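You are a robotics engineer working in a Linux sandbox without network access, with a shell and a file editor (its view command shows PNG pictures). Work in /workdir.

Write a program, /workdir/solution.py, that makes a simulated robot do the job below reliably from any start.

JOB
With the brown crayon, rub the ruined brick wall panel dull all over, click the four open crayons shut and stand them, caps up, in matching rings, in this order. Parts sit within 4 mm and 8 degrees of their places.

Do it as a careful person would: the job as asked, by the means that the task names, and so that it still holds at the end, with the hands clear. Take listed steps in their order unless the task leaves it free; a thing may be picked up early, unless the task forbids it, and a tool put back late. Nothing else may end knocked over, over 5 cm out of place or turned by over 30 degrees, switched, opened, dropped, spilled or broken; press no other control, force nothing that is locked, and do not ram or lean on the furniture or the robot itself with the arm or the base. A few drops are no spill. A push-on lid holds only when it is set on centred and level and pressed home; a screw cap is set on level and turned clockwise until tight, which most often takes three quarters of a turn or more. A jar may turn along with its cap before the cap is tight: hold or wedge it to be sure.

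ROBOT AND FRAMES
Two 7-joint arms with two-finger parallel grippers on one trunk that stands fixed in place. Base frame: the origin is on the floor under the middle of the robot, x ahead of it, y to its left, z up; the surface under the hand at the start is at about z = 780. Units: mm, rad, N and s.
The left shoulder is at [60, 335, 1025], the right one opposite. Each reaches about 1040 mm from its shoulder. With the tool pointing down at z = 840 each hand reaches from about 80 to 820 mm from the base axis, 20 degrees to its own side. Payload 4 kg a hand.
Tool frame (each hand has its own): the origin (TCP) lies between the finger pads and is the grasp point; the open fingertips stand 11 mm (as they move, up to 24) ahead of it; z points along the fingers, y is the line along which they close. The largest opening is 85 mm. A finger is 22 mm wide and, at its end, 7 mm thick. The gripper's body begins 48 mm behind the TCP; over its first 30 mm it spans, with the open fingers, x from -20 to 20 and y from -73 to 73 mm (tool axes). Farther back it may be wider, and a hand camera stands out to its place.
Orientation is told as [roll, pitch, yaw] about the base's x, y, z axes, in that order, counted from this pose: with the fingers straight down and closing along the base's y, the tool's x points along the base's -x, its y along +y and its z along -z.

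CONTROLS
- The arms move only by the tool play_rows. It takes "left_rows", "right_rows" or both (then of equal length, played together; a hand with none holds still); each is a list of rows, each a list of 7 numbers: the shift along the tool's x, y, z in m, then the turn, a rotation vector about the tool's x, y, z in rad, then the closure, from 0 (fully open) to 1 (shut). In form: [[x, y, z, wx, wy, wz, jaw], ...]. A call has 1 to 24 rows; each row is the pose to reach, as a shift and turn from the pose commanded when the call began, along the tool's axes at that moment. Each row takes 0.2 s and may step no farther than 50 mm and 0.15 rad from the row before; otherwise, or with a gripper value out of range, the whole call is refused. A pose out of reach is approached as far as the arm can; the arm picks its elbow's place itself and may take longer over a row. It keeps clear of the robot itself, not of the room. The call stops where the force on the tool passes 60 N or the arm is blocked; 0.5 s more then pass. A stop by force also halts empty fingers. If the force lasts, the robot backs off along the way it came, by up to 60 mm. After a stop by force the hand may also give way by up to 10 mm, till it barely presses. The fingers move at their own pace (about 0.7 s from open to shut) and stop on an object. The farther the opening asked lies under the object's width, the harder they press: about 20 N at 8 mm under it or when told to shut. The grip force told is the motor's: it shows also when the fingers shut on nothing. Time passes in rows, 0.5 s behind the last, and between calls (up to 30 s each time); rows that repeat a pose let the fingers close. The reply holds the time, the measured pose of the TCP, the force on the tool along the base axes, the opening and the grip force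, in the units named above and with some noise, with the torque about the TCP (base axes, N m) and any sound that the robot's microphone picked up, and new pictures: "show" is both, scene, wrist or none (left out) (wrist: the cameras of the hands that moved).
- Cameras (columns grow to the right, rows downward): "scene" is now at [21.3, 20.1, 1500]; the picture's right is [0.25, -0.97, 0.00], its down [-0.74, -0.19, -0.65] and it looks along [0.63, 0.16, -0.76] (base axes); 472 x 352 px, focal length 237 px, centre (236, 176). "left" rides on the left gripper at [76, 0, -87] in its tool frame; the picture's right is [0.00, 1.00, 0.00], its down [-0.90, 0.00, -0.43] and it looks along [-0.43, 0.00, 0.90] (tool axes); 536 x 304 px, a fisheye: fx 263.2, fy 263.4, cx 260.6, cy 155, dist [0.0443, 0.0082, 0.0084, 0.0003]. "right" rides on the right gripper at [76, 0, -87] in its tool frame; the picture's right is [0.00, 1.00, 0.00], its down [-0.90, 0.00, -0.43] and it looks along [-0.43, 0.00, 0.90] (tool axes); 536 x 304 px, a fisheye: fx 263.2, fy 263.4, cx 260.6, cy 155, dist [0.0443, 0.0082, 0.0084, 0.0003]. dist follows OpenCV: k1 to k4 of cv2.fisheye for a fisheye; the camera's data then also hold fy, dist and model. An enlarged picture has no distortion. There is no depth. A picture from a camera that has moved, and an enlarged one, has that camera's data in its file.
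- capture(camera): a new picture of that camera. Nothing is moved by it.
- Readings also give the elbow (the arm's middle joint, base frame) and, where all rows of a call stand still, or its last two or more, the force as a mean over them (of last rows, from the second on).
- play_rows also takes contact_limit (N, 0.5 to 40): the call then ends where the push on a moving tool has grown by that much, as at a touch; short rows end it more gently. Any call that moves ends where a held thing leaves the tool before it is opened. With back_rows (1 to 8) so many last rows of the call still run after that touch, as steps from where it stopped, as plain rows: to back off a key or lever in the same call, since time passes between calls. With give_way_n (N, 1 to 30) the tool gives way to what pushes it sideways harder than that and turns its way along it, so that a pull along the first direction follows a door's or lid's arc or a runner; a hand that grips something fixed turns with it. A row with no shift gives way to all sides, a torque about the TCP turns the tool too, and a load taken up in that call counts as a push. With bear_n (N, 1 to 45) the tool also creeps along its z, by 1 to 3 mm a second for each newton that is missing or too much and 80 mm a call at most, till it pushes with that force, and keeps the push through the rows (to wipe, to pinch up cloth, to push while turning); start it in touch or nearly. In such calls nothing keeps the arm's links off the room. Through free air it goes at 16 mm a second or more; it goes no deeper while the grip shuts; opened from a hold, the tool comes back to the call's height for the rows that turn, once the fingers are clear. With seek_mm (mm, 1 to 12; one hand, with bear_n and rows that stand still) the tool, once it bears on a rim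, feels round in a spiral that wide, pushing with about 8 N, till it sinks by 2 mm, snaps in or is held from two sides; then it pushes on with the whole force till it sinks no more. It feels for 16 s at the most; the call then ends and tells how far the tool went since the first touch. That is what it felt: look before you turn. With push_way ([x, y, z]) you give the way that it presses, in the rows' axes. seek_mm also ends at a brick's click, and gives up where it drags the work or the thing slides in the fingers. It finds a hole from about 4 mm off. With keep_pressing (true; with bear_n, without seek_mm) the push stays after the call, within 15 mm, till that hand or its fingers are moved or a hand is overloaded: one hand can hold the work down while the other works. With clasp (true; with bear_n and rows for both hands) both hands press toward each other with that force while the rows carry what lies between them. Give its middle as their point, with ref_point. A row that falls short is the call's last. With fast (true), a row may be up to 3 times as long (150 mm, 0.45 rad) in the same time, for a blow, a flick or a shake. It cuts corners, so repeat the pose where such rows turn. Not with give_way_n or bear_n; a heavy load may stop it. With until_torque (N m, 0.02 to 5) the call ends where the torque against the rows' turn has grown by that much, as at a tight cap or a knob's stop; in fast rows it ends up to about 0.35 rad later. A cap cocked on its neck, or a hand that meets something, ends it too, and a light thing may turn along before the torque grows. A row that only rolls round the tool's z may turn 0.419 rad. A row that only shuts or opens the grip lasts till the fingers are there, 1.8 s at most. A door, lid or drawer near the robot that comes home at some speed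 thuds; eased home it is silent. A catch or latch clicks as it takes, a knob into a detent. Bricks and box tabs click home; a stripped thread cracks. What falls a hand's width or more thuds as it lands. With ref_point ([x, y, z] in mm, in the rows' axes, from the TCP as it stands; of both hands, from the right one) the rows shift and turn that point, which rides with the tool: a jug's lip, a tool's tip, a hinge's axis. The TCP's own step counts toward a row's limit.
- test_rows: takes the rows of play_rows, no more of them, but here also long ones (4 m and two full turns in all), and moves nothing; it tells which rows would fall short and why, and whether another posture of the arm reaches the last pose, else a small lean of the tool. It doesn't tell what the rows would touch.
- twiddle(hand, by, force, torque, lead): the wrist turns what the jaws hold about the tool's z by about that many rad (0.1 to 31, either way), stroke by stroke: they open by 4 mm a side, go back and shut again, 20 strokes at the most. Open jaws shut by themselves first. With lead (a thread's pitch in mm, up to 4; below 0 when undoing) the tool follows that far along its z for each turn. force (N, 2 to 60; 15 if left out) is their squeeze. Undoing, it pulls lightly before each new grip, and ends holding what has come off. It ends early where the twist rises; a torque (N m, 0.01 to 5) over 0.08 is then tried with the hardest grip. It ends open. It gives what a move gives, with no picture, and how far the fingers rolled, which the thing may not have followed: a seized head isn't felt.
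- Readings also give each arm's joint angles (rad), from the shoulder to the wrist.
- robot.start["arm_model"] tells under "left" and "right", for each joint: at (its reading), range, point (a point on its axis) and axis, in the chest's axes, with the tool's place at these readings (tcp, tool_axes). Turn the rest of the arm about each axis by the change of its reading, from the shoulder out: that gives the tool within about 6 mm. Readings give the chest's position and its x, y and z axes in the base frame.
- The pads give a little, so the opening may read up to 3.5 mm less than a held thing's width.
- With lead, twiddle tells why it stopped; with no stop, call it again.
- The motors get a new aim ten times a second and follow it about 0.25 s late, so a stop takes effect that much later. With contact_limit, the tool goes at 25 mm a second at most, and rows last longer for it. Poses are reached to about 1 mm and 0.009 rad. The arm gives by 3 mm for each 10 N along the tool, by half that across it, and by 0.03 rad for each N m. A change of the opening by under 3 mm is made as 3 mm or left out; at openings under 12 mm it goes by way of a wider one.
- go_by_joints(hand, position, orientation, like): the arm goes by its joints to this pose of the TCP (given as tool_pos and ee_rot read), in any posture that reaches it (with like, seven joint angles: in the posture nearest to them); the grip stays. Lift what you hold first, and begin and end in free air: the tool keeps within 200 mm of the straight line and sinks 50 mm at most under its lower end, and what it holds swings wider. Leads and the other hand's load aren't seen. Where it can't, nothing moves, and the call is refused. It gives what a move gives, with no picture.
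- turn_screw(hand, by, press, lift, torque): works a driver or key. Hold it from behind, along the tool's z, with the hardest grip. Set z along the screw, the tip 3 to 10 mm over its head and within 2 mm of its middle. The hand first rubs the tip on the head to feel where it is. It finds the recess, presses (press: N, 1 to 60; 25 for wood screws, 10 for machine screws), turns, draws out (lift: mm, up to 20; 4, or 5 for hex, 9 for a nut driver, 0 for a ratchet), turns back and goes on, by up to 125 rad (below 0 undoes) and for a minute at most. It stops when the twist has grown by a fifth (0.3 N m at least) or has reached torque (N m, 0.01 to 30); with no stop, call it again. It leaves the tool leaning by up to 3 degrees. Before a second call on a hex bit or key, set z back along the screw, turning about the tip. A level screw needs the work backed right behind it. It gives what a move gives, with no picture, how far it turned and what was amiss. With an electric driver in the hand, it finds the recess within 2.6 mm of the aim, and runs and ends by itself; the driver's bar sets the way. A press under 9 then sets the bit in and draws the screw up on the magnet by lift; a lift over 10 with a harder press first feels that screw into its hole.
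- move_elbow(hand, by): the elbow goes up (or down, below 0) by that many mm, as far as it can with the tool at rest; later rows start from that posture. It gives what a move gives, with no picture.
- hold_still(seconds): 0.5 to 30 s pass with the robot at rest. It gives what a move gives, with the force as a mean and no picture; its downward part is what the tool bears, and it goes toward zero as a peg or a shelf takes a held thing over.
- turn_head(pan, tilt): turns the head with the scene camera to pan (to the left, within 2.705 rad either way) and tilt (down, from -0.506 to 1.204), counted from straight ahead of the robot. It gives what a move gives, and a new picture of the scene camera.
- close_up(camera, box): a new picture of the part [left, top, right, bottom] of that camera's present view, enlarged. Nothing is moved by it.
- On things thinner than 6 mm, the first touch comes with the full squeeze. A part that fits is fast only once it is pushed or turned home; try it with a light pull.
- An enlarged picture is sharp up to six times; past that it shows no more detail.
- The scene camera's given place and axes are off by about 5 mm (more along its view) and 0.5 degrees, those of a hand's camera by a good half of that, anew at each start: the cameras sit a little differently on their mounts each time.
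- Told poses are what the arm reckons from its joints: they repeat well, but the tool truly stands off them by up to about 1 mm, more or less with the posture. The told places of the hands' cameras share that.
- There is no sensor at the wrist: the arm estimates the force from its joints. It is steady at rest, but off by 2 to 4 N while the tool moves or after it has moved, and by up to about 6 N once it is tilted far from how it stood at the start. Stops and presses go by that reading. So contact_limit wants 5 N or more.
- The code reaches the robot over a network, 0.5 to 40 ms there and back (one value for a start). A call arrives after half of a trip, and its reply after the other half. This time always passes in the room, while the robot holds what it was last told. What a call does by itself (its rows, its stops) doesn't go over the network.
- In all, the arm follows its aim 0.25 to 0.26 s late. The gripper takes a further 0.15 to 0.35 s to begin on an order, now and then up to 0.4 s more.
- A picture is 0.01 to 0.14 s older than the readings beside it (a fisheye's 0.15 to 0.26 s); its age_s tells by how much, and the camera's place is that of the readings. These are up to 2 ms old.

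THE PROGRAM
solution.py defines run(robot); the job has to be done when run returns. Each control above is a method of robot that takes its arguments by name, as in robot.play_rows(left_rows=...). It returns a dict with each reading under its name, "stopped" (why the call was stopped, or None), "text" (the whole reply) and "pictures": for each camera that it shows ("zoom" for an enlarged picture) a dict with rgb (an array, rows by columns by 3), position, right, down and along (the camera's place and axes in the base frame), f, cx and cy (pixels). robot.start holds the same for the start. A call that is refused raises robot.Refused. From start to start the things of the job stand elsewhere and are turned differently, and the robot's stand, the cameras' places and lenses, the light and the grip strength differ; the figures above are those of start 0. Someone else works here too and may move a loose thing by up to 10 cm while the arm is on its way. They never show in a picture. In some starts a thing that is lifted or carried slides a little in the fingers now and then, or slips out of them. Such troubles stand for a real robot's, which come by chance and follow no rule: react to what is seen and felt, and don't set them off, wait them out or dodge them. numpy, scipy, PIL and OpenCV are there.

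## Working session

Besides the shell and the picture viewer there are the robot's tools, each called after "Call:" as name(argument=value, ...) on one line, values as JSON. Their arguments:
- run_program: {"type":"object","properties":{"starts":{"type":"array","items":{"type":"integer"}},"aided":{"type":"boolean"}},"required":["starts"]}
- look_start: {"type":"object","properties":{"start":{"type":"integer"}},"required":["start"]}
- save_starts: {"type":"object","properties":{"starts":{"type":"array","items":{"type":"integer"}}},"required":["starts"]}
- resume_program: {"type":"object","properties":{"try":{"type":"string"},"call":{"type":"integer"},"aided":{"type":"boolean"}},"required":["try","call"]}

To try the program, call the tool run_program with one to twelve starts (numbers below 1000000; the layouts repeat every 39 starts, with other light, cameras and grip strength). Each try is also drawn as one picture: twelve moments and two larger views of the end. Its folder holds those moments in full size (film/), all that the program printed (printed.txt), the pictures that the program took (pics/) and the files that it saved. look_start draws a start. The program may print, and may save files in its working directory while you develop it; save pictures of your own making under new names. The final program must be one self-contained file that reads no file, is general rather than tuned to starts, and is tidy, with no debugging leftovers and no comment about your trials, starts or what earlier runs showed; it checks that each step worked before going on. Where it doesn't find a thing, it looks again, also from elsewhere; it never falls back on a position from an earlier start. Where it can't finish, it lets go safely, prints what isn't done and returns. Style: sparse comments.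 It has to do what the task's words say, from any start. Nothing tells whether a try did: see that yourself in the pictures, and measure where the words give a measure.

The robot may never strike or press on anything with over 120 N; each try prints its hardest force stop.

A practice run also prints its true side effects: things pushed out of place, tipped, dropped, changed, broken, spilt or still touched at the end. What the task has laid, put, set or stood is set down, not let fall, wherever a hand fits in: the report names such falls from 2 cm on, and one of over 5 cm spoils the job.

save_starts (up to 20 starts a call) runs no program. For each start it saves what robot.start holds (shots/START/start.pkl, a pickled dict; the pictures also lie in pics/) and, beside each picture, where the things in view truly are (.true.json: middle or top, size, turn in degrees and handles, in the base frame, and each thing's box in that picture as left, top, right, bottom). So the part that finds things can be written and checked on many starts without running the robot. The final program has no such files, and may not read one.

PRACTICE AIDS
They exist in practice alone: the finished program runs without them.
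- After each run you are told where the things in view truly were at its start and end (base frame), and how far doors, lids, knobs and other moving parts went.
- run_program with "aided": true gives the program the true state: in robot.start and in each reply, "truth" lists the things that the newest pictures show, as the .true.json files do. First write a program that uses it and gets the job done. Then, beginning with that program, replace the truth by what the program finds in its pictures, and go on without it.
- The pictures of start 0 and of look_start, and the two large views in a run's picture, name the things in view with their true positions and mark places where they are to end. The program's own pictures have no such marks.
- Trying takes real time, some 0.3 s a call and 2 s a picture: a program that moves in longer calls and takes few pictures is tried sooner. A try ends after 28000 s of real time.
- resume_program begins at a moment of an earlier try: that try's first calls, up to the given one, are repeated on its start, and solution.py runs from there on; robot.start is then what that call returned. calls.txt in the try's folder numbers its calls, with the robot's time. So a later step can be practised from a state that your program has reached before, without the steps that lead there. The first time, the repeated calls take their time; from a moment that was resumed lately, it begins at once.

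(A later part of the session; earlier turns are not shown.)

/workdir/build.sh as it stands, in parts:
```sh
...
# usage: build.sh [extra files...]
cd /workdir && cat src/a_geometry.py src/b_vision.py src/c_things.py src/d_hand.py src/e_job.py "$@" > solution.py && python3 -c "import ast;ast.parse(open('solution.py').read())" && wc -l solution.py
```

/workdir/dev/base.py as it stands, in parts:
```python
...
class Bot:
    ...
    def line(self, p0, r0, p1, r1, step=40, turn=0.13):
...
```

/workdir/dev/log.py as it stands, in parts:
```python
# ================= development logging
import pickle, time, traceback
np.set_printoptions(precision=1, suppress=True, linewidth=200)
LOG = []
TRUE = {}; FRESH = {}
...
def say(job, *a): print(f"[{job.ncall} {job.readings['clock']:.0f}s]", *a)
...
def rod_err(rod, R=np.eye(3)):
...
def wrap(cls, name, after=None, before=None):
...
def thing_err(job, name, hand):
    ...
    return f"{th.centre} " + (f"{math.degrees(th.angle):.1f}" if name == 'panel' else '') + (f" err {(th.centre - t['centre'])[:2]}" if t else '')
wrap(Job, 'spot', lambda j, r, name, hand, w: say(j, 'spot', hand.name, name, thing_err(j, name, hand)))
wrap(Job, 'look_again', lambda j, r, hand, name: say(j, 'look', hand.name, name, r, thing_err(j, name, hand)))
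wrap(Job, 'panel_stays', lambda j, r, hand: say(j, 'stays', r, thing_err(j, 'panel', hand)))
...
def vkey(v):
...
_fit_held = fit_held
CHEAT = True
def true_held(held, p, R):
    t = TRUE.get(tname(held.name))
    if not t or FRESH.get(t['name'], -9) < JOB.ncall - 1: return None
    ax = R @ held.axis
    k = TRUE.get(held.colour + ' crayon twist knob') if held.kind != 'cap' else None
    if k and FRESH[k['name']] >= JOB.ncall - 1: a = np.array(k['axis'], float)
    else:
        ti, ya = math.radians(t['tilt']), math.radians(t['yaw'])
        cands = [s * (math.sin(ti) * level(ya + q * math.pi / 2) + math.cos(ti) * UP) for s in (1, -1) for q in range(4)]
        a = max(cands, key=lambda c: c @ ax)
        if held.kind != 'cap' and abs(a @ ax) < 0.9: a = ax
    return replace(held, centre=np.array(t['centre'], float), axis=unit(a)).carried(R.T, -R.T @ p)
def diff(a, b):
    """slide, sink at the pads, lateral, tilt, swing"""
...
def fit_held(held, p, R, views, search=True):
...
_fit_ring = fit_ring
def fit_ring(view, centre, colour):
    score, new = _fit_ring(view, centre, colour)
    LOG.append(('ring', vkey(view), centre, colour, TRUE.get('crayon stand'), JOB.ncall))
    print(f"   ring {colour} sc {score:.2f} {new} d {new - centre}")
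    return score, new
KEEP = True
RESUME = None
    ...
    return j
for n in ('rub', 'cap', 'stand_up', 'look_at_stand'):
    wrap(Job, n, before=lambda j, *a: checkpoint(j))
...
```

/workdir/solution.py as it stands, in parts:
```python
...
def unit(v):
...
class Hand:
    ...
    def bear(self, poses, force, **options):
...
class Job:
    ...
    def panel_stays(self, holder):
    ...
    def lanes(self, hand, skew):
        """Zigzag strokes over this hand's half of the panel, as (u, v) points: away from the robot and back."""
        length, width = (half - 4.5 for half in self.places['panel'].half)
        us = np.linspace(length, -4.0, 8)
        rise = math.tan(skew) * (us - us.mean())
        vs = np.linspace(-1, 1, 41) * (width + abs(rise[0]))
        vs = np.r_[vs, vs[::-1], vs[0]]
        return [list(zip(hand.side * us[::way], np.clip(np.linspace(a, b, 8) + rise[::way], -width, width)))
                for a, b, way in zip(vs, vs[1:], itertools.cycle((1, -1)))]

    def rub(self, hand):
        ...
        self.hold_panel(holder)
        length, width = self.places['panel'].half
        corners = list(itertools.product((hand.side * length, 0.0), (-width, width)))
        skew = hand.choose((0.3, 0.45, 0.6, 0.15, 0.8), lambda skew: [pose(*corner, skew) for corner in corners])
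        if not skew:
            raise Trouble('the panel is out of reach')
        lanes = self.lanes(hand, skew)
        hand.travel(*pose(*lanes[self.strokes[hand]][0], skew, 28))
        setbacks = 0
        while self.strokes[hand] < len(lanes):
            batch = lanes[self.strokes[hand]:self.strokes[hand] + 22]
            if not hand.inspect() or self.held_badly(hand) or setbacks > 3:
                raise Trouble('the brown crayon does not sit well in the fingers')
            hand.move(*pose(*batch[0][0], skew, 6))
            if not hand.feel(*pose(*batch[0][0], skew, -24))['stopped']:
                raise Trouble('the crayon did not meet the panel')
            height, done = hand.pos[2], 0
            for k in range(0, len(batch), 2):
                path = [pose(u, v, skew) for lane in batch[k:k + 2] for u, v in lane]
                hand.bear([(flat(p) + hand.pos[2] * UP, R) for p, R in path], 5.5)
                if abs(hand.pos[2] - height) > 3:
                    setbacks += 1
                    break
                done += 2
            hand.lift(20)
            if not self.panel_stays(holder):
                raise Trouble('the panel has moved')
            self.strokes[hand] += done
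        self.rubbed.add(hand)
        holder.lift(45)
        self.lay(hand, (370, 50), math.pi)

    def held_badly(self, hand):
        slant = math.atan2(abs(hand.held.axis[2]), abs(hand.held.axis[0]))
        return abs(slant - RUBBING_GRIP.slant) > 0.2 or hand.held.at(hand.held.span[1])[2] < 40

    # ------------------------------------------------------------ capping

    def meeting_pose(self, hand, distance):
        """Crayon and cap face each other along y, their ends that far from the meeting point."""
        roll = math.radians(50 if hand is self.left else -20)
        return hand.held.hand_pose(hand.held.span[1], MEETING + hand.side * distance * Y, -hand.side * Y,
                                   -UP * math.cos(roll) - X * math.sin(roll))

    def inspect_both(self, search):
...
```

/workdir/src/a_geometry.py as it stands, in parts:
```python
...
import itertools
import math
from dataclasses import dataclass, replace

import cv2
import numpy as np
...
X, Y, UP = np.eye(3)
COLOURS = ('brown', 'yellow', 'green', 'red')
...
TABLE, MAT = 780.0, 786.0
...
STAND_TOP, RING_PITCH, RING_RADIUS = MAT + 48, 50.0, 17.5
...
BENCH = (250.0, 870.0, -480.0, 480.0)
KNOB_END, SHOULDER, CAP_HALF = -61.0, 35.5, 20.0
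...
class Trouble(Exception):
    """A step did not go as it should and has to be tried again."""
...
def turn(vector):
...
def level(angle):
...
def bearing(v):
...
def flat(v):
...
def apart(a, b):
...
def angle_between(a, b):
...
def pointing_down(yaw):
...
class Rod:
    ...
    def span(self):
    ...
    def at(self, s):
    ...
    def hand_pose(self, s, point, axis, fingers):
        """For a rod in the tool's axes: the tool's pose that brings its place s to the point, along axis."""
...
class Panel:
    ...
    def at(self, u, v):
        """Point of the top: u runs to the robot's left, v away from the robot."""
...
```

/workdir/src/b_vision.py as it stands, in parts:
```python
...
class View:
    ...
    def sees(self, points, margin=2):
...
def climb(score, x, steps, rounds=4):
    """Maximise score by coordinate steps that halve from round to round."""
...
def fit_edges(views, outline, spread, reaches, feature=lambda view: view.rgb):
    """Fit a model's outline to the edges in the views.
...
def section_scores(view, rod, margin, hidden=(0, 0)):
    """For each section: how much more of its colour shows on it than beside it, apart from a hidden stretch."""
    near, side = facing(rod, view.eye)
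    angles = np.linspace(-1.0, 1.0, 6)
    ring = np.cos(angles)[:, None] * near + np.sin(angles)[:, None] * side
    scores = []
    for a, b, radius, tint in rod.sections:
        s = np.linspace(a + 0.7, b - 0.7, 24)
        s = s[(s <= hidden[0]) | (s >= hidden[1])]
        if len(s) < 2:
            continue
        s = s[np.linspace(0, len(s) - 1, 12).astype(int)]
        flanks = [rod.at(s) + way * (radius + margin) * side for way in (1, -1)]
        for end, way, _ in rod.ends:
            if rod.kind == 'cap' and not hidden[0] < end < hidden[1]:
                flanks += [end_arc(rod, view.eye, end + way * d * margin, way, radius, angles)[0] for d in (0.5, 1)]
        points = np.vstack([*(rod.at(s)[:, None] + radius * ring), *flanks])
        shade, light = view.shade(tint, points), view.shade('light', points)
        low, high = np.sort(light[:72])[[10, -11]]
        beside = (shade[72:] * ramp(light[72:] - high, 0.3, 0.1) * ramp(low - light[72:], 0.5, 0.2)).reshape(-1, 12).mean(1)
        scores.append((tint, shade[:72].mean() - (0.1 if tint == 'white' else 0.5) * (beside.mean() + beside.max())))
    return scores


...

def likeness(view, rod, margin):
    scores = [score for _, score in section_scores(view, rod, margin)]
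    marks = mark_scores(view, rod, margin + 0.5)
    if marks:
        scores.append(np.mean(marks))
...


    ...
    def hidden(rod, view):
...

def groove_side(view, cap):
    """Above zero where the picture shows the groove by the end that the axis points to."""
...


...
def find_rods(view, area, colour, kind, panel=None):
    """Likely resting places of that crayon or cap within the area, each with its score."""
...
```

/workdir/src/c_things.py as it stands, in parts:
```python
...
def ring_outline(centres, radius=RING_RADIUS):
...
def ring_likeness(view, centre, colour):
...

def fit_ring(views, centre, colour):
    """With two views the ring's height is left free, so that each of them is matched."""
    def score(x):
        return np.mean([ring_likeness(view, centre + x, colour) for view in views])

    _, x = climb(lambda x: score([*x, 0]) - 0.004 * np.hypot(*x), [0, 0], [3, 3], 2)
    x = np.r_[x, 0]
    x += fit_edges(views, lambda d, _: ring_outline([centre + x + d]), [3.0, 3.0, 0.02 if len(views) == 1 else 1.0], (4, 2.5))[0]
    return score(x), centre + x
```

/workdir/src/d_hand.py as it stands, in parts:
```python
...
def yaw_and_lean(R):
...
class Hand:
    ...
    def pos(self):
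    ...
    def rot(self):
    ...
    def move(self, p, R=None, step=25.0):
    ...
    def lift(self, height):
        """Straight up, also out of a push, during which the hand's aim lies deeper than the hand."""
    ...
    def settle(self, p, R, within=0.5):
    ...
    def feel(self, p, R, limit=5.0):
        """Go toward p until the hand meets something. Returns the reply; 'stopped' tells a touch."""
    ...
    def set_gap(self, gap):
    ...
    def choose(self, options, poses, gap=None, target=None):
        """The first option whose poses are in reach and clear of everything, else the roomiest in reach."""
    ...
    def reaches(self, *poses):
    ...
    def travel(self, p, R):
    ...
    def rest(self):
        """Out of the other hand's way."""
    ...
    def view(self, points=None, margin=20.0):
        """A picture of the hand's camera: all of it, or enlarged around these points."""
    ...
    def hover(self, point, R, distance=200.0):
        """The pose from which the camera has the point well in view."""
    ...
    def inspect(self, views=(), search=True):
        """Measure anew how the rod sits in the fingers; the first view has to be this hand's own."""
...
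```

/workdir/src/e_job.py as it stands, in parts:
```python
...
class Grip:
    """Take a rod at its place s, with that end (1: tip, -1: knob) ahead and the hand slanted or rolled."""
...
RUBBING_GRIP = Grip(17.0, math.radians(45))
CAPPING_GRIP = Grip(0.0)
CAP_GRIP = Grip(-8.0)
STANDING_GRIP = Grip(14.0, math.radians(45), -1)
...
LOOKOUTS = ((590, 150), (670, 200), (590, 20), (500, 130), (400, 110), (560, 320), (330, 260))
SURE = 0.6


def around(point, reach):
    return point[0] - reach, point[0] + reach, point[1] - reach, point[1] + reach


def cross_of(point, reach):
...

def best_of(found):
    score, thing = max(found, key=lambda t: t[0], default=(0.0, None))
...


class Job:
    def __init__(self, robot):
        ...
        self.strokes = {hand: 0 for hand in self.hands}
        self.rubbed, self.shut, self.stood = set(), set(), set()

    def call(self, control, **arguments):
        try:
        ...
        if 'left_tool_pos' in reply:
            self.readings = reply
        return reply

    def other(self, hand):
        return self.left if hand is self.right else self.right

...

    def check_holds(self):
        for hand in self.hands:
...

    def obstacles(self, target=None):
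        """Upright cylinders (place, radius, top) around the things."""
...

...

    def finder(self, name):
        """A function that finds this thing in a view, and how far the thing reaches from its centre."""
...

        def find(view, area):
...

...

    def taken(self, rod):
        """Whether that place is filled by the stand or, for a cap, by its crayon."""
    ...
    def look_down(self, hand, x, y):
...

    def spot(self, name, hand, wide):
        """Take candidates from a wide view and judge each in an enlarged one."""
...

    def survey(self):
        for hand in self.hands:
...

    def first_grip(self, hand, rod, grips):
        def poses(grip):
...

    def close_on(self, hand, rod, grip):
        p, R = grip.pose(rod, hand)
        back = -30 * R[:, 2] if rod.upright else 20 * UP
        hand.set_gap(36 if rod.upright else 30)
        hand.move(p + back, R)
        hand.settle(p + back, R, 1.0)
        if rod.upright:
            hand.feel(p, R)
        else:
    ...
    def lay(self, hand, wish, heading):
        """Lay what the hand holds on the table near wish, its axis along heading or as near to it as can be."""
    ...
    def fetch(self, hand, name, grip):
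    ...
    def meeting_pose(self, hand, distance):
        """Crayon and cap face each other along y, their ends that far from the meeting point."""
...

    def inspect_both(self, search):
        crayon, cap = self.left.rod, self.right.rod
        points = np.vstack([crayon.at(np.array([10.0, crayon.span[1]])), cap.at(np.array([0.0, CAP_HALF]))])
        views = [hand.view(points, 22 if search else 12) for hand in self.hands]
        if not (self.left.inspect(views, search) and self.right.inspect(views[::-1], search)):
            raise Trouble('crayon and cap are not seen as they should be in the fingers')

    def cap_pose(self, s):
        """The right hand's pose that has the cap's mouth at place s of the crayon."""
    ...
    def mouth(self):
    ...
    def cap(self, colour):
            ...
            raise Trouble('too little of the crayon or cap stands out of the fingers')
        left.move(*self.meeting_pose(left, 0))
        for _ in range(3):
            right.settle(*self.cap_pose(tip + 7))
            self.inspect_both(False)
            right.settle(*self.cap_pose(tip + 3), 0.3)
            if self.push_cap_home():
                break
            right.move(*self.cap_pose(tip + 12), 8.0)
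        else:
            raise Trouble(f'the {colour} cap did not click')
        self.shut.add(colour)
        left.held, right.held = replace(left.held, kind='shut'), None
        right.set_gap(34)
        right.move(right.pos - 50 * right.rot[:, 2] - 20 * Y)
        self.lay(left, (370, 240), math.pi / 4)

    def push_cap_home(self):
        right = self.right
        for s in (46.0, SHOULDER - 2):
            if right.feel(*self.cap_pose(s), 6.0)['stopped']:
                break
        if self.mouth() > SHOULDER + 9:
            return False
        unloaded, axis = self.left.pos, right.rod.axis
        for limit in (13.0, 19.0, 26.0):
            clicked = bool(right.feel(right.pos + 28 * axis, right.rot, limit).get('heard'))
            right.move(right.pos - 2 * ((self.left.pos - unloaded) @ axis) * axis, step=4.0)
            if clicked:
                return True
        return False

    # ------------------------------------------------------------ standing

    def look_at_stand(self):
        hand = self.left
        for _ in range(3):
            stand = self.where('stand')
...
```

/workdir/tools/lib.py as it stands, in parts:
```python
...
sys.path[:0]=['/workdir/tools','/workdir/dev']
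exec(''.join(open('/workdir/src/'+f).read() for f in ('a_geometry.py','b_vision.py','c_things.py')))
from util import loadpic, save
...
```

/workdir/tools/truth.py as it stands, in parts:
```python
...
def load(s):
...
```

```bash
cd /workdir && cat > tools/ed.py <<'E'
A,B,C,D,J=['/workdir/src/'+f for f in ('a_geometry.py','b_vision.py','c_things.py','d_hand.py','e_job.py')]
def sub(f,a,b):
    s=open(f).read(); assert s.count(a)==1,(f,s.count(a),a); open(f,'w').write(s.replace(a,b))
def between(f,a,b,new):
    """replace from a up to (not including) b; b None = end"""
    s=open(f).read(); assert s.count(a)==1,(f,s.count(a),a); i=s.index(a); j=s.index(b,i+1) if b else len(s)
    open(f,'w').write(s[:i]+new+s[j:])
E
python3 - <<'E'
exec(open('/workdir/tools/ed.py').read())
between(C,'def fit_ring',None,'''def fit_ring(views, centre, colour):
    """With two views the ring's height is left free in each, so that they count across their lines of sight."""
    def score(x):
        return np.mean([ring_likeness(view, centre + flat(x), colour) for view in views])

    def outline(d, view):
        return ring_outline([centre + flat(x) + flat(d) + d[2 + views.index(view)] * UP])

    _, x = climb(lambda x: score(x) - 0.004 * np.hypot(*x), [0, 0], [3, 3], 2)
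    x = x + fit_edges(views, outline, [3.0, 3.0, 2.0, 2.0] if len(views) > 1 else [3.0, 3.0, 0.01], (4, 2.5))[0][:2]
    return score(x), centre + flat(x)
''')
sub(B,"        s = s[(s <= hidden[0]) | (s >= hidden[1])]\n","        s = s[((s <= hidden[0]) | (s >= hidden[1])) & view.sees(rod.at(s))]\n")
sub(B,'''def likeness(view, rod, margin):
''','''def likeness(view, rod, margin):
    if not view.sees(rod.points()).all():
        return 0.0
''')

sub(J,"CAPPING_GRIP = Grip(0.0)","CAPPING_GRIP = Grip(8.0)")
sub(J,'''        self.rubbed, self.shut, self.stood = set(), set(), set()
''','''        self.rubbed, self.shut, self.stood = set(), set(), set()
        self.clicked = False
''')
sub(J,'''            self.readings = reply
        return reply
''','''            self.readings = reply
        for sound in re.findall('snap|click|pop', str(reply.get('heard'))):
            self.clicked = sound != 'pop'
        return reply
''')
sub(A,"import math\n","import math\nimport re\nfrom collections import Counter\n")

between(J,"    def finder(self, name):","    def taken(self",'''    def find(self, name, view, area):
        """Candidates for the thing in this view, the best first, each with its score."""
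        if name in ('panel', 'stand'):
            found = (find_panel if name == 'panel' else find_stand)(view, area)
        else:
            colour, part = name.split()
            kinds = ['cap'] if part == 'cap' else ['shut', 'open'] if colour in self.shut else ['open']
            found = [(score, rod) for kind in kinds
                     for score, rod in find_rods(view, area, colour, kind, self.places.get('panel')) if not self.taken(rod)]
        return sorted(found, key=lambda t: -t[0])

''')
between(J,"    def spot(self, name","    def survey(self",'''    def judge(self, name, hand, point):
        """The best candidate in an enlarged view of that place."""
        size = SIZES[name.split()[-1]]
        return next(iter(self.find(name, hand.view(cross_of(point, size), 0), around(point, size))), (0.0, None))

    def spot(self, name, hand, wide):
        """Take candidates from a wide view and judge each in an enlarged one. Returns the best."""
        hint = self.places.get(name) or self.places.get('panel')
        found = [(score - (0.001 * max(0.0, apart(thing.centre, hint.centre) - 220) if hint else 0), thing.centre)
                 for score, thing in self.find(name, wide, BENCH)]
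        tried, best = [], (0.0, None)
        for score, point in sorted(found, key=lambda t: -t[0]):
            steep = angle_between(wide.eye - point, UP) < 0.72
            if score > 0.3 and steep and len(tried) < 3 and best[0] < SURE and all(apart(point, p) > 30 for p in tried):
                tried.append(point)
                best = max(best, self.judge(name, hand, point), key=lambda t: t[0])
        return best

    def note(self, name, thing):
        self.places[name] = thing
        self.doubted.discard(name)
        if isinstance(thing, Rod) and thing.kind == 'open' and thing.colour in self.shut:
            self.shut.remove(thing.colour)

    def unknown(self, names):
        return [name for name in names if name not in self.places or name in self.doubted]

    def search(self, names):
        """Look from one high viewpoint after another until these things are found."""
        lookouts = [(hand, x, y * hand.side) for x, y in LOOKOUTS for hand in self.hands if not hand.held]
        if names[0] in self.places:
            lookouts.sort(key=lambda t: apart(t[1:], self.places[names[0]].centre[:2]))
        best = dict.fromkeys(names, (0.0, None))
        for count, (hand, x, y) in enumerate(lookouts, 1):
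            if not self.unknown(names):
                return
            wide = self.look_down(hand, x, y)
            for name in self.unknown(names):
                best[name] = score, thing = max(best[name], self.spot(name, hand, wide), key=lambda t: t[0])
                if score > (SURE if count < len(lookouts) else LIKELY):
                    self.note(name, thing)

    def where(self, name):
        self.search([name])
        if self.unknown([name]):
            raise Trouble(f'the {name} is not to be seen')
        return self.places[name]

    def look_again(self, hand, name):
        """A near look at a thing from where the hand is. Tells whether it has kept its place."""
        old = self.places[name]
        score, new = self.judge(name, hand, old.centre)
        if score > LIKELY and apart(new.centre, old.centre) < 12:
            self.note(name, new)
            return not isinstance(new, Rod) or (new.axis @ old.axis > 0.96 and new.kind == old.kind)
        if score < SURE:
            score, new = self.spot(name, hand, hand.view())
        if score > SURE:
            self.note(name, new)
        else:
            self.doubted.add(name)
        return False

''')
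between(J,"SURE = 0.6","def around",'''SIZES = {'panel': 115, 'stand': 80, 'crayon': 95, 'cap': 45}
SURE, LIKELY = 0.6, 0.42


''')
between(J,"def best_of","class Job","")

between(J,"    def first_grip(self","    def close_on",'''    def over(self, hand, rod, grip):
        """Where to look at the rod from before taking it; a standing cap shows best from above."""
        R = grip.pose(rod, hand)[1]
        return hand.hover(rod.points().mean(0), pointing_down(yaw_and_lean(R)[0]) if rod.upright else R)

    def first_grip(self, hand, rod, grips):
        def poses(grip):
            p, R = grip.pose(rod, hand)
            return [self.over(hand, rod, grip), (p, R), (p - 6 * UP, R)]

        self.other(hand).rest()
        return hand.choose(grips, poses, 30, rod)

    def take(self, hand, name, grips):
        """Pick the thing up with the first of these grips that is in reach; False if none is."""
        for _ in range(4):
            rod = self.where(name)
            grip = self.first_grip(hand, rod, grips)
            if not grip:
                return False
            hand.jaw = 0.0
            hand.travel(*self.over(hand, rod, grip))
            hand.move(hand.pos)
            if self.look_again(hand, name):
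                self.close_on(hand, self.places[name], grip)
                return True
        raise Trouble(f'the {name} does not lie still')

''')
sub(J,'''        hand.set_gap(36 if rod.upright else 30)
        hand.move(p + back, R)
''','''        hand.set_gap(36 if rod.upright else 30)
        if rod.upright:
            hand.move(p + back + 35 * UP, R)
        hand.move(p + back, R)
''')

between(J,"    def inspect_both(self","    def cap_pose",'''    def inspect_both(self, search):
        crayon, cap = self.left.rod, self.right.rod
        points = np.vstack([crayon.at(np.array([15.0, crayon.span[1]])), cap.at(np.array([0.0, CAP_HALF]))])
        views = [hand.view(points, 22 if search else 12) for hand in self.hands]
        if not (self.left.inspect(views, search) and self.right.inspect(views[::-1], search)):
            raise Trouble('crayon and cap are not seen as they should be in the fingers')

''')
between(J,"        left.move(*self.meeting_pose(left, 0))\n","    # ------------------------------------------------------------ standing",'''        left.move(*self.meeting_pose(left, 0))
        for _ in range(3):
            self.line_up(tip)
            if self.push_cap_home():
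                break
            for _ in range(2):
                right.move(*self.cap_pose(tip + 10), 8.0)
        else:
            raise Trouble(f'the {colour} cap did not click')
        left.held, right.held = replace(left.held, kind='shut'), None
        right.set_gap(20)
        right.set_gap(34)
        right.move(right.pos - 50 * right.rot[:, 2] - 20 * Y)
        self.shut.add(colour)
        self.lay(left, (370, 240), math.pi / 4)

    def line_up(self, tip):
        """Bring the cap's mouth before the wax, until both cameras see it in line."""
        for k in range(4):
            self.right.settle(*self.cap_pose(tip + 6))
            self.inspect_both(k == 0)
            if k and apart(self.right.pos, self.cap_pose(self.mouth())[0]) < 1.2:
                break
        self.right.settle(*self.cap_pose(tip + 3), 0.3)

    def push_cap_home(self):
        right, self.clicked = self.right, False
        for s in (46.0, SHOULDER - 2):
            if right.feel(*self.cap_pose(s), 6.0)['stopped']:
                break
        for limit in (13.0, 19.0):
            if not self.clicked and self.mouth() < SHOULDER + 9:
                right.feel(right.pos + 2.2 * limit * right.rod.axis, right.rot, limit)
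        return self.clicked

''')

between(J,"    def look_at_stand",None,'''    def watch(self, ring):
        """Have the right hand look at the ring from the side, across the left hand's line of sight."""
        def pose(option):
            heading, lean = option
            return hand.hover(ring + 15 * UP, turn(lean * level(heading - math.pi / 2)) @ pointing_down(heading), 320)

        hand = self.right
        hand.jaw = 0.8
        option = hand.choose(list(itertools.product((1.2, 1.05, 0.45), (0.55, 0.4))), lambda option: [pose(option)])
        if not option:
            raise Trouble('the stand is out of reach')
        hand.travel(*pose(option))
        hand.move(hand.pos)

    def see_ring(self, colour, views):
        rings = self.places['stand'].rings
        score, rings[colour] = fit_ring(views, rings[colour], colour)
        if score < 0.5:
            self.doubted.add('stand')
            raise Trouble(f'the {colour} ring is not where it was')
        return rings[colour]

    def stand_up(self, colour):
        def pose(lift, fingers):
            return hand.held.hand_pose(KNOB_END, ring + lift * UP, UP, fingers)

        hand = self.left
        ring = self.where('stand').rings[colour]
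        self.fetch(hand, colour + ' crayon', STANDING_GRIP)
        if colour not in self.shut:
            raise Trouble(f'the {colour} crayon has lost its cap')
        ways = [level(a) for a in (0.1, 0.35, -0.15)]
        fingers = next((way for way in ways if hand.reaches(pose(25, way), pose(-45, way))), None)
        if fingers is None:
            raise Trouble('the stand is out of reach')
        self.watch(ring)
        ring = self.see_ring(colour, [self.right.view(cross_of(ring, 18), 14)])
        hand.travel(*pose(24, fingers))
        for _ in range(3):
            for k in range(4):
                points = np.vstack([cross_of(ring, 18), hand.rod.at(np.array([KNOB_END, 10.0]))])
                views = [h.view(points, 14) for h in self.hands]
                ring = self.see_ring(colour, views)
                if not hand.inspect(views, k == 0):
                    raise Trouble(f'the {colour} crayon is not seen as it should be in the fingers')
                if k and apart(hand.pos[:2], pose(0, fingers)[0][:2]) < 2:
                    break
                hand.settle(*pose(14, fingers))
            hand.settle(*pose(3, fingers))
            hand.feel(*pose(-52, fingers))
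            if hand.rod.at(KNOB_END)[2] < STAND_TOP - 30:
                break
            hand.move(*pose(20, fingers))
        else:
            raise Trouble(f'the {colour} crayon did not go into its ring')
        hand.move(hand.pos + 0.8 * UP)
        crayon, hand.held = hand.rod, None
        self.stood.add(colour)
        hand.set_gap(19)
        hand.set_gap(28)
        hand.move(hand.pos - 50 * hand.rot[:, 2] - 30 * fingers, step=12.0)
        if standing_likeness(self.right.view(crayon.at(np.array([-20.0, 75.0])), 20), crayon) < 0.3:
            self.stood.remove(colour)
            self.lose(crayon)
            raise Trouble(f'the {colour} crayon does not stand in its ring')

    # ------------------------------------------------------------ the whole

    def let_go(self):
        """Back both hands off and lay down whatever they hold."""
        for hand in self.hands:
            hand.lift(35)
        for hand in self.hands:
            if hand.held:
                self.lay(hand, (370, 50 if hand is self.left else -130), math.pi)

    def to_do(self):
        """The steps that are left, in their order; the far rings are filled first."""
        stand = self.places.get('stand')
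        far_first = sorted(COLOURS, key=lambda c: -stand.rings[c] @ level(0.1)) if stand else COLOURS
        return ([('finding the things', self.survey)] * (not stand)
                + [(f'rubbing the {h.name} half of the panel', partial(self.rub, h))
                   for h in (self.right, self.left) if h not in self.rubbed]
                + [(f'capping the {c} crayon', partial(self.cap, c)) for c in COLOURS if c not in self.shut]
                + [(f'standing the {c} crayon', partial(self.stand_up, c)) for c in far_first if c not in self.stood])

    def try_to(self, step):
        try:
            if self.unsettled:
                self.let_go()
            self.unsettled = False
            step()
        except Trouble as trouble:
            self.unsettled = True
            print(f'Trouble: {trouble}.')

    def work(self):
        tries = Counter()
        while self.to_do():
            what, step = self.to_do()[0]
            tries[what, *self.strokes.values()] += 1
            if max(tries.values()) > 6:
                break
            self.try_to(step)
        for hand in self.hands * 2:
            self.try_to(hand.rest)
        left = [what for what, _ in self.to_do()]
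        print('Not done: ' + ', '.join(left) + '.' if left else 'Done.')


def run(robot):
    Job(robot).work()
''')
sub(J,"tries[what, *self.strokes.values()] += 1","tries[what, sum(self.strokes.values())] += 1")
sub(J,"        self.clicked = False\n\n","        self.clicked = self.unsettled = False\n\n")
sub(A,"from dataclasses import dataclass, replace\n","from dataclasses import dataclass, replace\nfrom functools import partial\n")
between(J,"    def check_holds(self)","    def obstacles",'''    def lose(self, rod):
        self.places[rod.name] = replace(rod, centre=flat(rod.centre) + MAT * UP, axis=level(bearing(rod.axis)))
        self.doubted.add(rod.name)

    def check_holds(self):
        for hand in self.hands:
            if hand.held and hand.gap < 9:
                rod, hand.held = hand.rod, None
                self.lose(rod)
                raise Trouble(f'the {rod.name} slipped out of the fingers')

''')
sub(B,"def groove_side(",'''def standing_likeness(view, crayon):
    """How well the part of the crayon above the stand matches the view, near where it was let go."""
    def score(x):
        rod = replace(crayon, centre=crayon.centre + x)
        return np.mean([value for _, value in section_scores(view, rod, 2.0, (-99, -15))] or [0.0])

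    return climb(score, [0, 0, 0], [2, 2, 2], 2)[0]


def groove_side(''')
E
python3 --version; sed -n '/def lanes/,/def held_badly/p' src/e_job.py | head -5
```

```text
Python 3.13.15
    def lanes(self, hand, skew):
        """Zigzag strokes over this hand's half of the panel, as (u, v) points: away from the robot and back."""
        length, width = (half - 4.5 for half in self.places['panel'].half)
        us = np.linspace(length, -4.0, 8)
        rise = math.tan(skew) * (us - us.mean())
```

```bash
cd /workdir && python3 - <<'E'
exec(open('/workdir/tools/ed.py').read())
sub(J,"np.linspace(-1, 1, 41)","np.linspace(-1, 1, 33)")
between(J,"        setbacks = 0\n","    # ------------------------------------------------------------ capping",'''        while self.strokes[hand] < len(lanes):
            batch = lanes[self.strokes[hand]:self.strokes[hand] + 22]
            self.check_wax(hand)
            hand.move(*pose(*batch[0][0], skew, 6))
            if not hand.feel(*pose(*batch[0][0], skew, -24))['stopped']:
                raise Trouble('the crayon did not meet the panel')
            done = 0
            for k in range(0, len(batch), 2):
                height = hand.pos[2]
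                path = [pose(u, v, skew) for lane in batch[k:k + 2] for u, v in lane]
                hand.bear([(flat(p) + height * UP, R) for p, R in path], RUBBING_FORCE)
                if abs(hand.pos[2] - height) > 4:
                    raise Trouble('the crayon gave way on the panel')
                done += 2
            hand.lift(20)
            if not self.panel_stays(holder):
                raise Trouble('the panel has moved')
            self.strokes[hand] += done
        self.rubbed.add(hand)
        holder.lift(45)
        self.lay(hand, (370, 50), math.pi)

    def check_wax(self, hand):
        """The picture of this grip is dark: it shows a slip, but is no better a measure than the grip itself."""
        score, seen = fit_held(hand.held, *hand.pose, [hand.view(hand.rod.points(), 22)])
        if score > 0.5 and apart(seen.points()[1], hand.held.points()[1]) > 7:
            hand.held = seen
            raise Trouble('the brown crayon has shifted in the fingers')

''')
sub(J,"SURE, LIKELY = 0.6, 0.42\n","SURE, LIKELY = 0.6, 0.42\nRUBBING_FORCE = 4.5\n")

L='/workdir/dev/log.py'
sub(L,"wrap(Job, 'spot', lambda j, r, name, hand, w: say(j, 'spot', hand.name, name, thing_err(j, name, hand)))\n",
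"""wrap(Job, 'note', lambda j, r, name, th: say(j, 'note', name, getattr(th, 'kind', ''), thing_err(j, name, j.left)) if sys._getframe(2).f_code.co_name == 'search' else None)
SCORES = []
wrap(Job, 'judge', lambda j, r, name, hand, p: SCORES.append(f'{r[0]:.2f}'))
def scores():
    s = ' '.join(SCORES[-4:]); SCORES.clear(); return 'sc ' + s
wrap(Job, 'look_again', before=lambda *a: SCORES.clear())
""")
sub(L,"say(j, 'look', hand.name, name, r, thing_err(j, name, hand))","say(j, 'look', hand.name, name, r, scores(), thing_err(j, name, hand))")
sub(L,"import pickle, time, traceback","import pickle, sys, time, traceback")
sub(L,"CHEAT = True","CHEAT = False")
between(L,"def fit_ring(view, centre","KEEP = True",'''def fit_ring(views, centre, colour):
    score, new = _fit_ring(views, centre, colour)
    T = TRUE.get('crayon stand')
    LOG.append(('ring', [vkey(v) for v in views], centre, colour, T, JOB.ncall))
    err = ''
    if T:
        rings = [np.array(T['centre']) + 35.36 * level(math.radians(T['yaw'] + 45 + 90 * k)) for k in range(4)]
        err = min((new - r for r in rings), key=np.linalg.norm)[:2]
    print(f"   ring {colour} n{len(views)} sc {score:.2f} {new[:2]} d {(new - centre)[:2]} err {err}")
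    return score, new
_standing = standing_likeness
def standing_likeness(view, crayon):
    s = _standing(view, crayon); print(f'   standing {crayon.colour} {s:.2f}', rod_err(crayon)); return s
''')
sub(L,"for n in ('rub', 'cap', 'stand_up', 'look_at_stand'):","for n in ('rub', 'cap', 'stand_up'):")
sub(L,"""        a = max(cands, key=lambda c: c @ ax)
        if held.kind != 'cap' and abs(a @ ax) < 0.9: a = ax
""","""        a = max(cands, key=lambda c: c @ ax)
        if held.kind != 'cap' and abs(a @ ax) < 0.9: a = ax
        if held.kind == 'cap' or not k: a = flat(unit(flat(ax))) * math.sqrt(1 - a[2] ** 2) + a[2] * UP
""")
E
./build.sh dev/log.py && python3 -c "import ast;ast.parse(open('solution.py').read())" && python3 -m pyflakes solution.py 2>/dev/null | head; cat build.sh
```

```text
1601 solution.py
#!/bin/bash
# usage: build.sh [extra files...]
cd /workdir && cat src/a_geometry.py src/b_vision.py src/c_things.py src/d_hand.py src/e_job.py "$@" > solution.py && python3 -c "import ast;ast.parse(open('solution.py').read())" && wc -l solution.py
```

```bash
cd /workdir && cat > tools/res.sh <<'E'
#!/bin/bash
# usage: res.sh run call [extra]
echo "RESUME = '/workdir/runs/$1/ck_$2.pkl'" > /tmp/res.py; r=$1; shift; shift
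/workdir/build.sh dev/log.py /tmp/res.py "$@"
E
chmod +x tools/res.sh; tools/res.sh 022_start4 254
```

```text
1602 solution.py
```

Call:
resume_program(try="022_start4", call=254, aided=true)

```text
start 4: the program ran to its end; ended at 2259 s after 920 calls; force stops 0; side effects: none; picture: runs/023_start4/film.png
truly, at the start (base frame, mm): brown crayon middle [529.0, -204.0, 794.0], turned -128.0 degrees; ruined brick wall panel middle [663.0, -145.0, 790.0], turned -104.0 degrees; crayon stand middle [660.0, 95.0, 810.0], turned -90.0 degrees; red crayon middle [555.0, 65.0, 794.0], turned 0.0 degrees; green crayon middle [500.0, 65.0, 794.0], turned 0.0 degrees; yellow crayon middle [775.0, -270.0, 794.0], turned 0.0 degrees; red crayon cap middle [630.0, -10.0, 794.0], turned 90.0 degrees; brown crayon cap middle [630.0, -290.0, 806.0], turned -90.0 degrees; green crayon cap middle [515.0, -60.0, 794.0], turned 90.0 degrees; yellow crayon cap middle [700.0, -260.0, 794.0], turned 90.0 degrees; brown crayon twist knob middle [497.0, -244.0, 794.0], turned to 1260.0 degrees (shut 0.0, open 1260.0); green crayon twist knob middle [500.0, 117.0, 794.0], turned to 630.0 degrees (shut 0.0, open 1260.0); wet paste panel middle [520.0, -425.0, 782.0], turned -96.0 degrees; green crayon stick middle [500.0, 26.0, 794.0], slid to 14.0 (shut 0.0, open 28.0); red crayon twist knob middle [555.0, 117.0, 794.0], turned to 630.0 degrees (shut 0.0, open 1260.0); red crayon stick middle [555.0, 26.0, 794.0], slid to 14.0 (shut 0.0, open 28.0)
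truly, at the end (base frame, mm): brown crayon middle [370.0, 50.0, 787.0], turned -91.0 degrees; ruined brick wall panel middle [665.0, -146.0, 790.0], turned -104.0 degrees; crayon stand middle [660.0, 95.0, 810.0], turned -90.0 degrees; red crayon middle [555.0, 65.0, 794.0], turned 0.0 degrees; green crayon middle [500.0, 65.0, 794.0], turned 0.0 degrees; yellow crayon middle [775.0, -270.0, 794.0], turned 0.0 degrees; red crayon cap middle [630.0, -10.0, 794.0], turned 90.0 degrees; brown crayon cap middle [315.0, 51.0, 787.0], turned 102.0 degrees; green crayon cap middle [515.0, -60.0, 794.0], turned 90.0 degrees; yellow crayon cap middle [700.0, -260.0, 794.0], turned 90.0 degrees; wet paste panel middle [520.0, -425.0, 782.0], turned -96.0 degrees; blank grey board middle [515.0, 380.0, 781.0], turned -93.0 degrees; glazed brick panel middle [525.0, 230.0, 782.0], turned -85.0 degrees; paste spreader middle [525.0, 500.0, 784.0], turned -12.0 degrees; blank grey board middle [605.0, 385.0, 781.0], turned -86.0 degrees; green crayon twist knob middle [500.0, 117.0, 794.0], turned to 630.0 degrees (shut 0.0, open 1260.0)
truly, parts that move: brown crayon twist knob turns from 0 (shut) to 1260 (open) degrees: 1260 at the start, 515.6 to 1260 on the way, 515.6 at the end; green crayon twist knob turns from 0 (shut) to 1260 (open) degrees: 630 at the start, 630 to 630 on the way, 630 at the end; green crayon stick slides from 0 (shut) to 28 (open) mm: 14 at the start, 14 to 14 on the way, 14 at the end; red crayon twist knob turns from 0 (shut) to 1260 (open) degrees: 630 at the start, 630 to 630 on the way, 630 at the end; red crayon stick slides from 0 (shut) to 28 (open) mm: 14 at the start, 14 to 14 on the way, 14 at the end; brown crayon stick slides from 0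 (shut) to 28 (open) mm: 28 at the start, 11.4 to 28 on the way, 11.5 at the end; white crayon twist knob turns from 0 (shut) to 1260 (open) degrees: 630 at the start, 630 to 630 on the way, 630 at the end; black crayon twist knob turns from 0 (shut) to 1260 (open) degrees: 630 at the start, 630 to 630 on the way, 630 at the end
 806. ] UP err [-312.  -127.6  -20.6] tilt 90/0 yaw 102.0
[664 1348s] look right brown cap True sc 0.44 [631.8 -68.5 806. ] UP err [-338.2   17.3  -17.3] tilt 90/0 yaw 102.0
[671 1358s]   feel right False short [ 0.1 -0.8 -0.5] z 824.5 F [-0.2  2.9  0.7] [-1.   2.1 -0.6] 
Trouble: the fingers did not get round the brown cap.
[674 1363s] == let_go 
[676 1365s] == cap brown
[683 1376s] look right brown cap True sc 0.47 [632.8 -69.  806. ] UP err [-339.2   18.3  -19. ] tilt 90/0 yaw 102.0
[688 1385s]   feel right False short [ 0.5 -0.2  0.3] z 825.3 F [1.3 3.6 0.3] [ 1.2  4.8 -0.1] 
Trouble: the fingers did not get round the brown cap.
[691 1389s] == let_go 
[693 1391s] == cap brown
[703 1403s] look right brown cap False sc 0.36 0.37 0.23 NOT FOUND
[783 1551s] note brown cap cap [631.  -68.5 806. ] UP err [-312.3 -129.   -18.4] tilt 90/0 yaw 102.0
[791 1563s] look right brown cap False sc 0.37 0.45 0.24 NOT FOUND
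[871 1712s] note brown cap cap [630.8 -68.5 806. ] UP err [-312.3 -128.3  -19.3] tilt 90/0 yaw 102.0
[879 1724s] look right brown cap False sc 0.36 0.37 0.23 NOT FOUND
[958 1871s] note brown cap cap [630.8 -68.5 806. ] UP err [-312.8 -126.9  -20.3] tilt 90/0 yaw 102.0
[966 1883s] look right brown cap False sc 0.36 0.37 0.23 NOT FOUND
Trouble: the brown cap does not lie still.
[966 1883s] == let_go 
[968 1888s] == cap brown
[1048 2038s] note brown cap cap [631.  -68.5 806. ] UP err [-313.2 -126.7  -19.5] tilt 90/0 yaw 102.0
[1057 2051s] look right brown cap False sc 0.35 0.36 0.24 NOT FOUND
[1139 2198s] note brown cap cap [631.  -68.2 806. ] UP err [-313.  -126.7  -20.9] tilt 90/0 yaw 102.0
[1144 2212s] look right brown cap True sc 0.47 [632.  -68.5 806. ] UP err [-338.2   19.8  -19.7] tilt 90/0 yaw 102.0
[1151 2222s]   feel right False short [-0.3 -0.  -0.1] z 824.9 F [ 1.   3.9 -2. ] [ 0.8  2.2 -1.4] 
Trouble: the fingers did not get round the brown cap.
[1154 2226s] == let_go 
[1156 2228s] == cap brown
[1163 2240s] look right brown cap True sc 0.46 [632.  -68.5 806. ] UP err [-338.2   19.8  -19.7] tilt 90/0 yaw 102.0
[1168 2248s]   feel right False short [-0.7 -0.1  0.2] z 825.2 F [1.7 0.9 0.3] [2.7 3.8 0.1] 
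Trouble: the fingers did not get round the brown cap.
[1171 2252s] == let_go 
Not done: capping the brown crayon, capping the yellow crayon, capping the green crayon, capping the red crayon, standing the green crayon, standing the yellow crayon, standing the red crayon, standing the brown crayon.
[1174 2259s] END ['left', 'right'] set() set()
```

```bash
cd /workdir; head -50 runs/023_start4/printed.txt | cut -c1-220
```

```text
[254 608s] == cap brown
[261 618s] look right brown cap True sc 0.94 [ 630.5 -290.   806. ] UP err [-0.5  0.1 -0. ] tilt 0/0 yaw -90.0
[266 626s]   feel right False short [-0.7  0.2 -0.7] z 824.3 F [0.5 2.1 1.1] [-0.1  2.8  1.1] 
[268 629s] took right brown cap roll 0.0 gap 14.7 36.2 [ 4.3 -0.  20.3] [ 6.4 -0.   7.7] q [ 0.8  0.7  0.8  2.1  0.8 -0.2  1.8]
[274 640s] look left brown crayon True sc 0.86 [371.4  50.6 787.5] 180 err [ 0.6 -0.4 -0.5] axerr [-0.   0.2  0. ]
[278 647s]   feel left True short [ 0.3 -0.9  7.3] z 803.3 F [-0.4 -0.5  0. ] [-1.1  0.3  1.4] 
[281 651s] took left brown crayon roll 0.0 gap 14.4 34.9 [-7.3  0.  17. ] [10.  0. -0.] q [ 0.2  0.7 -0.8  1.9  0.7  0.8  1.8]
[286 662s]    held brown crayon n2 sc 0.88 prior-true [-0.2  0.  -0.3  0.1  0.3] fit-true [ 1.9 -1.5  0.5  0.3  0.3] 11.5
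[286 662s]    held brown cap n2 sc 0.99 prior-true [ 0.5  0.   0.7 -0.1  0. ] fit-true [ 0.5 -1.4  1.1  0.2 -1. ] 11.5
[292 667s]    held brown crayon n2 sc 0.93 prior-true [ 2.2 -1.5  1.2 -0.1  0. ] fit-true [ 2.7 -1.4  0.8  0.   0.1] 11.5
[292 667s]    held brown cap n2 sc 0.91 prior-true [-0.  -1.   1.1  0.3 -0.1] fit-true [-1.  -0.8  0.5 -0.6  1.1] 11.5
[295 670s]    held brown crayon n2 sc 0.89 prior-true [ 2.7 -1.4  0.8  0.4  0.4] fit-true [ 2.8 -1.5  0.6  0.6  0.8] 11.5
[295 670s]    held brown cap n2 sc 0.87 prior-true [-1.  -0.6 -0.2 -0.9  0.3] fit-true [-0.5 -0.5 -0.2 -1.   1.2] 11.5
[298 674s]   feel right False short [-0.4 -0.  -0.1] z 843.1 F [ 4.1 -0.1  1.4] [ 2.8 -0.4 -0.3] mouth 46.2 FL [-1.2  2.2  1.8]
[299 676s]   feel right False short [ 0.4 -0.2 -0.5] z 842.7 F [ 2.8 -0.4 -0.3] [ 0.6 -1.3  2. ] mouth 34.1 FL [-2.1  2.7  1.6]
[300 677s] heard snap
[300 677s]   feel right True short [  0.6 -22.3   0.1] z 842.8 F [ 0.6 -1.3  2. ] [ 2.8 -1.6  1.9] mouth 33.0 FL [-0.6  2.2  1.1]
Trouble: the right hand did not get there: it fell short.
[303 681s] == let_go 
[305 683s] == lay left
[309 693s]    held brown crayon n1 sc 0.98 prior-true [ 3.1 -1.6 -0.6  0.5  0.5] fit-true [-0.2  0.9 -0.9  0.9 -0.3] 11.5
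[311 696s]   feel left True short [ 0.9 -0.9 13.1] z 804.5 F [-0.6 -0.2 -0.5] [-0.3 -0.5 -0.5] 
[315 701s] == cap brown
[396 858s] note brown cap cap [630.5 -68.2 806. ] UP err [ -70.7 -329.8  -18.7] tilt 90/0 yaw 102.0
[404 866s] look right brown cap False sc 0.37 0.35 0.23 NOT FOUND
[483 1013s] note brown cap cap [631.8 -69.  806. ] UP err [-313.2 -128.9  -19.4] tilt 90/0 yaw 102.0
[491 1025s] look right brown cap False sc 0.36 0.35 0.24 NOT FOUND
[569 1173s] note brown cap cap [630.5 -68.5 806. ] UP err [-312.  -128.4  -19.1] tilt 90/0 yaw 102.0
[577 1185s] look right brown cap False sc 0.38 0.47 0.23 NOT FOUND
[659 1336s] note brown cap cap [630.2 -68.5 806. ] UP err [-312.  -127.6  -20.6] tilt 90/0 yaw 102.0
[664 1348s] look right brown cap True sc 0.44 [631.8 -68.5 806. ] UP err [-338.2   17.3  -17.3] tilt 90/0 yaw 102.0
[671 1358s]   feel right False short [ 0.1 -0.8 -0.5] z 824.5 F [-0.2  2.9  0.7] [-1.   2.1 -0.6] 
Trouble: the fingers did not get round the brown cap.
[674 1363s] == let_go 
[676 1365s] == cap brown
[683 1376s] look right brown cap True sc 0.47 [632.8 -69.  806. ] UP err [-339.2   18.3  -19. ] tilt 90/0 yaw 102.0
[688 1385s]   feel right False short [ 0.5 -0.2  0.3] z 825.3 F [1.3 3.6 0.3] [ 1.2  4.8 -0.1] 
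Trouble: the fingers did not get round the brown cap.
[691 1389s] == let_go 
[693 1391s] == cap brown
[703 1403s] look right brown cap False sc 0.36 0.37 0.23 NOT FOUND
[783 1551s] note brown cap cap [631.  -68.5 806. ] UP err [-312.3 -129.   -18.4] tilt 90/0 yaw 102.0
[791 1563s] look right brown cap False sc 0.37 0.45 0.24 NOT FOUND
[871 1712s] note brown cap cap [630.8 -68.5 806. ] UP err [-312.3 -128.3  -19.3] tilt 90/0 yaw 102.0
[879 1724s] look right brown cap False sc 0.36 0.37 0.23 NOT FOUND
[958 1871s] note brown cap cap [630.8 -68.5 806. ] UP err [-312.8 -126.9  -20.3] tilt 90/0 yaw 102.0
[966 1883s] look right brown cap False sc 0.36 0.37 0.23 NOT FOUND
Trouble: the brown cap does not lie still.
[966 1883s] == let_go 
[968 1888s] == cap brown
```

```bash
cd /workdir && head -3 runs/023_start4/calls.txt; sed -n 296,308p runs/023_start4/calls.txt; wc -l runs/023_start4/calls.txt; python3 - <<'E'
import pickle
s=pickle.load(open('/workdir/shots/4/start.pkl','rb'))
for h in ('left','right'):
    m=s['arm_model'][h]
    print({k:v for k,v in m.items() if k!='joints'})
    for j in m.get('joints',[]): print(j)
E
```

```text
1 1.8 s go_by_joints
2 8.2 s go_by_joints
3 12.9 s play_rows
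296 671.3 s play_rows
297 672.2 s play_rows
298 674.2 s play_rows
299 675.5 s play_rows
300 677.0 s play_rows
301 678.2 s play_rows
302 679.5 s play_rows
303 681.0 s play_rows
304 682.1 s play_rows
305 683.2 s play_rows
306 688.1 s play_rows
307 688.2 s test_rows
308 693.1 s play_rows
1174 runs/023_start4/calls.txt
{'at': [0.20612, 0.36442, -0.47421, 1.33535, 0.16336, 1.48126, 2.47558], 'range': [[-3.05433, 3.05433], [-2.19911, 2.19911], [-3.05433, 3.05433], [0.03491, 2.53073], [-3.05433, 3.05433], [-2.04204, 2.04204], [-3.05433, 3.05433]], 'point': [[60.0, 330.0, -128.4], [61.1, 335.3, 0.0], [135.8, 326.1, 196.6], [205.4, 305.8, 394.2], [364.5, 172.2, 376.4], [447.2, 106.7, 366.8], [446.9, 106.5, 199.3]], 'axis': [[0.0, 0.0, -1.0], [0.2047, 0.9788, 0.0], [0.3489, -0.073, 0.9343], [0.5998, 0.7834, -0.1628], [0.7816, -0.6172, -0.0903], [0.6196, 0.7849, -0.0007], [-0.0011, 0.0, -1.0]], 'slides': [False, False, False, False, False, False, False], 'tcp': [446.7, 106.5, 57.3], 'tool_axes': [[-1.0, 0.0023, 0.0011], [0.0023, 1.0, 0.0], [-0.0011, 0.0, -1.0]]}
{'at': [2.09806, -0.70075, 1.36642, 1.68564, 0.68557, 1.61181, 2.38203], 'range': [[-3.05433, 3.05433], [-2.19911, 2.19911], [-3.05433, 3.05433], [0.03491, 2.53073], [-3.05433, 3.05433], [-2.04204, 2.04204], [-3.05433, 3.05433]], 'point': [[60.0, -330.0, -128.4], [64.6, -327.3, 0.0], [138.4, -441.3, 160.8], [203.2, -555.1, 325.6], [350.9, -408.5, 338.5], [427.7, -335.7, 343.0], [427.9, -335.6, 175.5]], 'axis': [[0.0, 0.0, 1.0], [-0.8642, -0.5032, 0.0], [-0.3245, 0.5572, -0.7643], [-0.552, 0.5447, 0.6314], [-0.7259, -0.6865, -0.0424], [-0.6871, 0.7266, -0.0015], [-0.002, 0.0001, 1.0]], 'slides': [False, False, False, False, False, False, False], 'tcp': [428.2, -335.6, 33.5], 'tool_axes': [[-1.0, 0.0021, -0.002], [0.0021, 1.0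, -0.0001], [0.002, -0.0001, -1.0]]}
```

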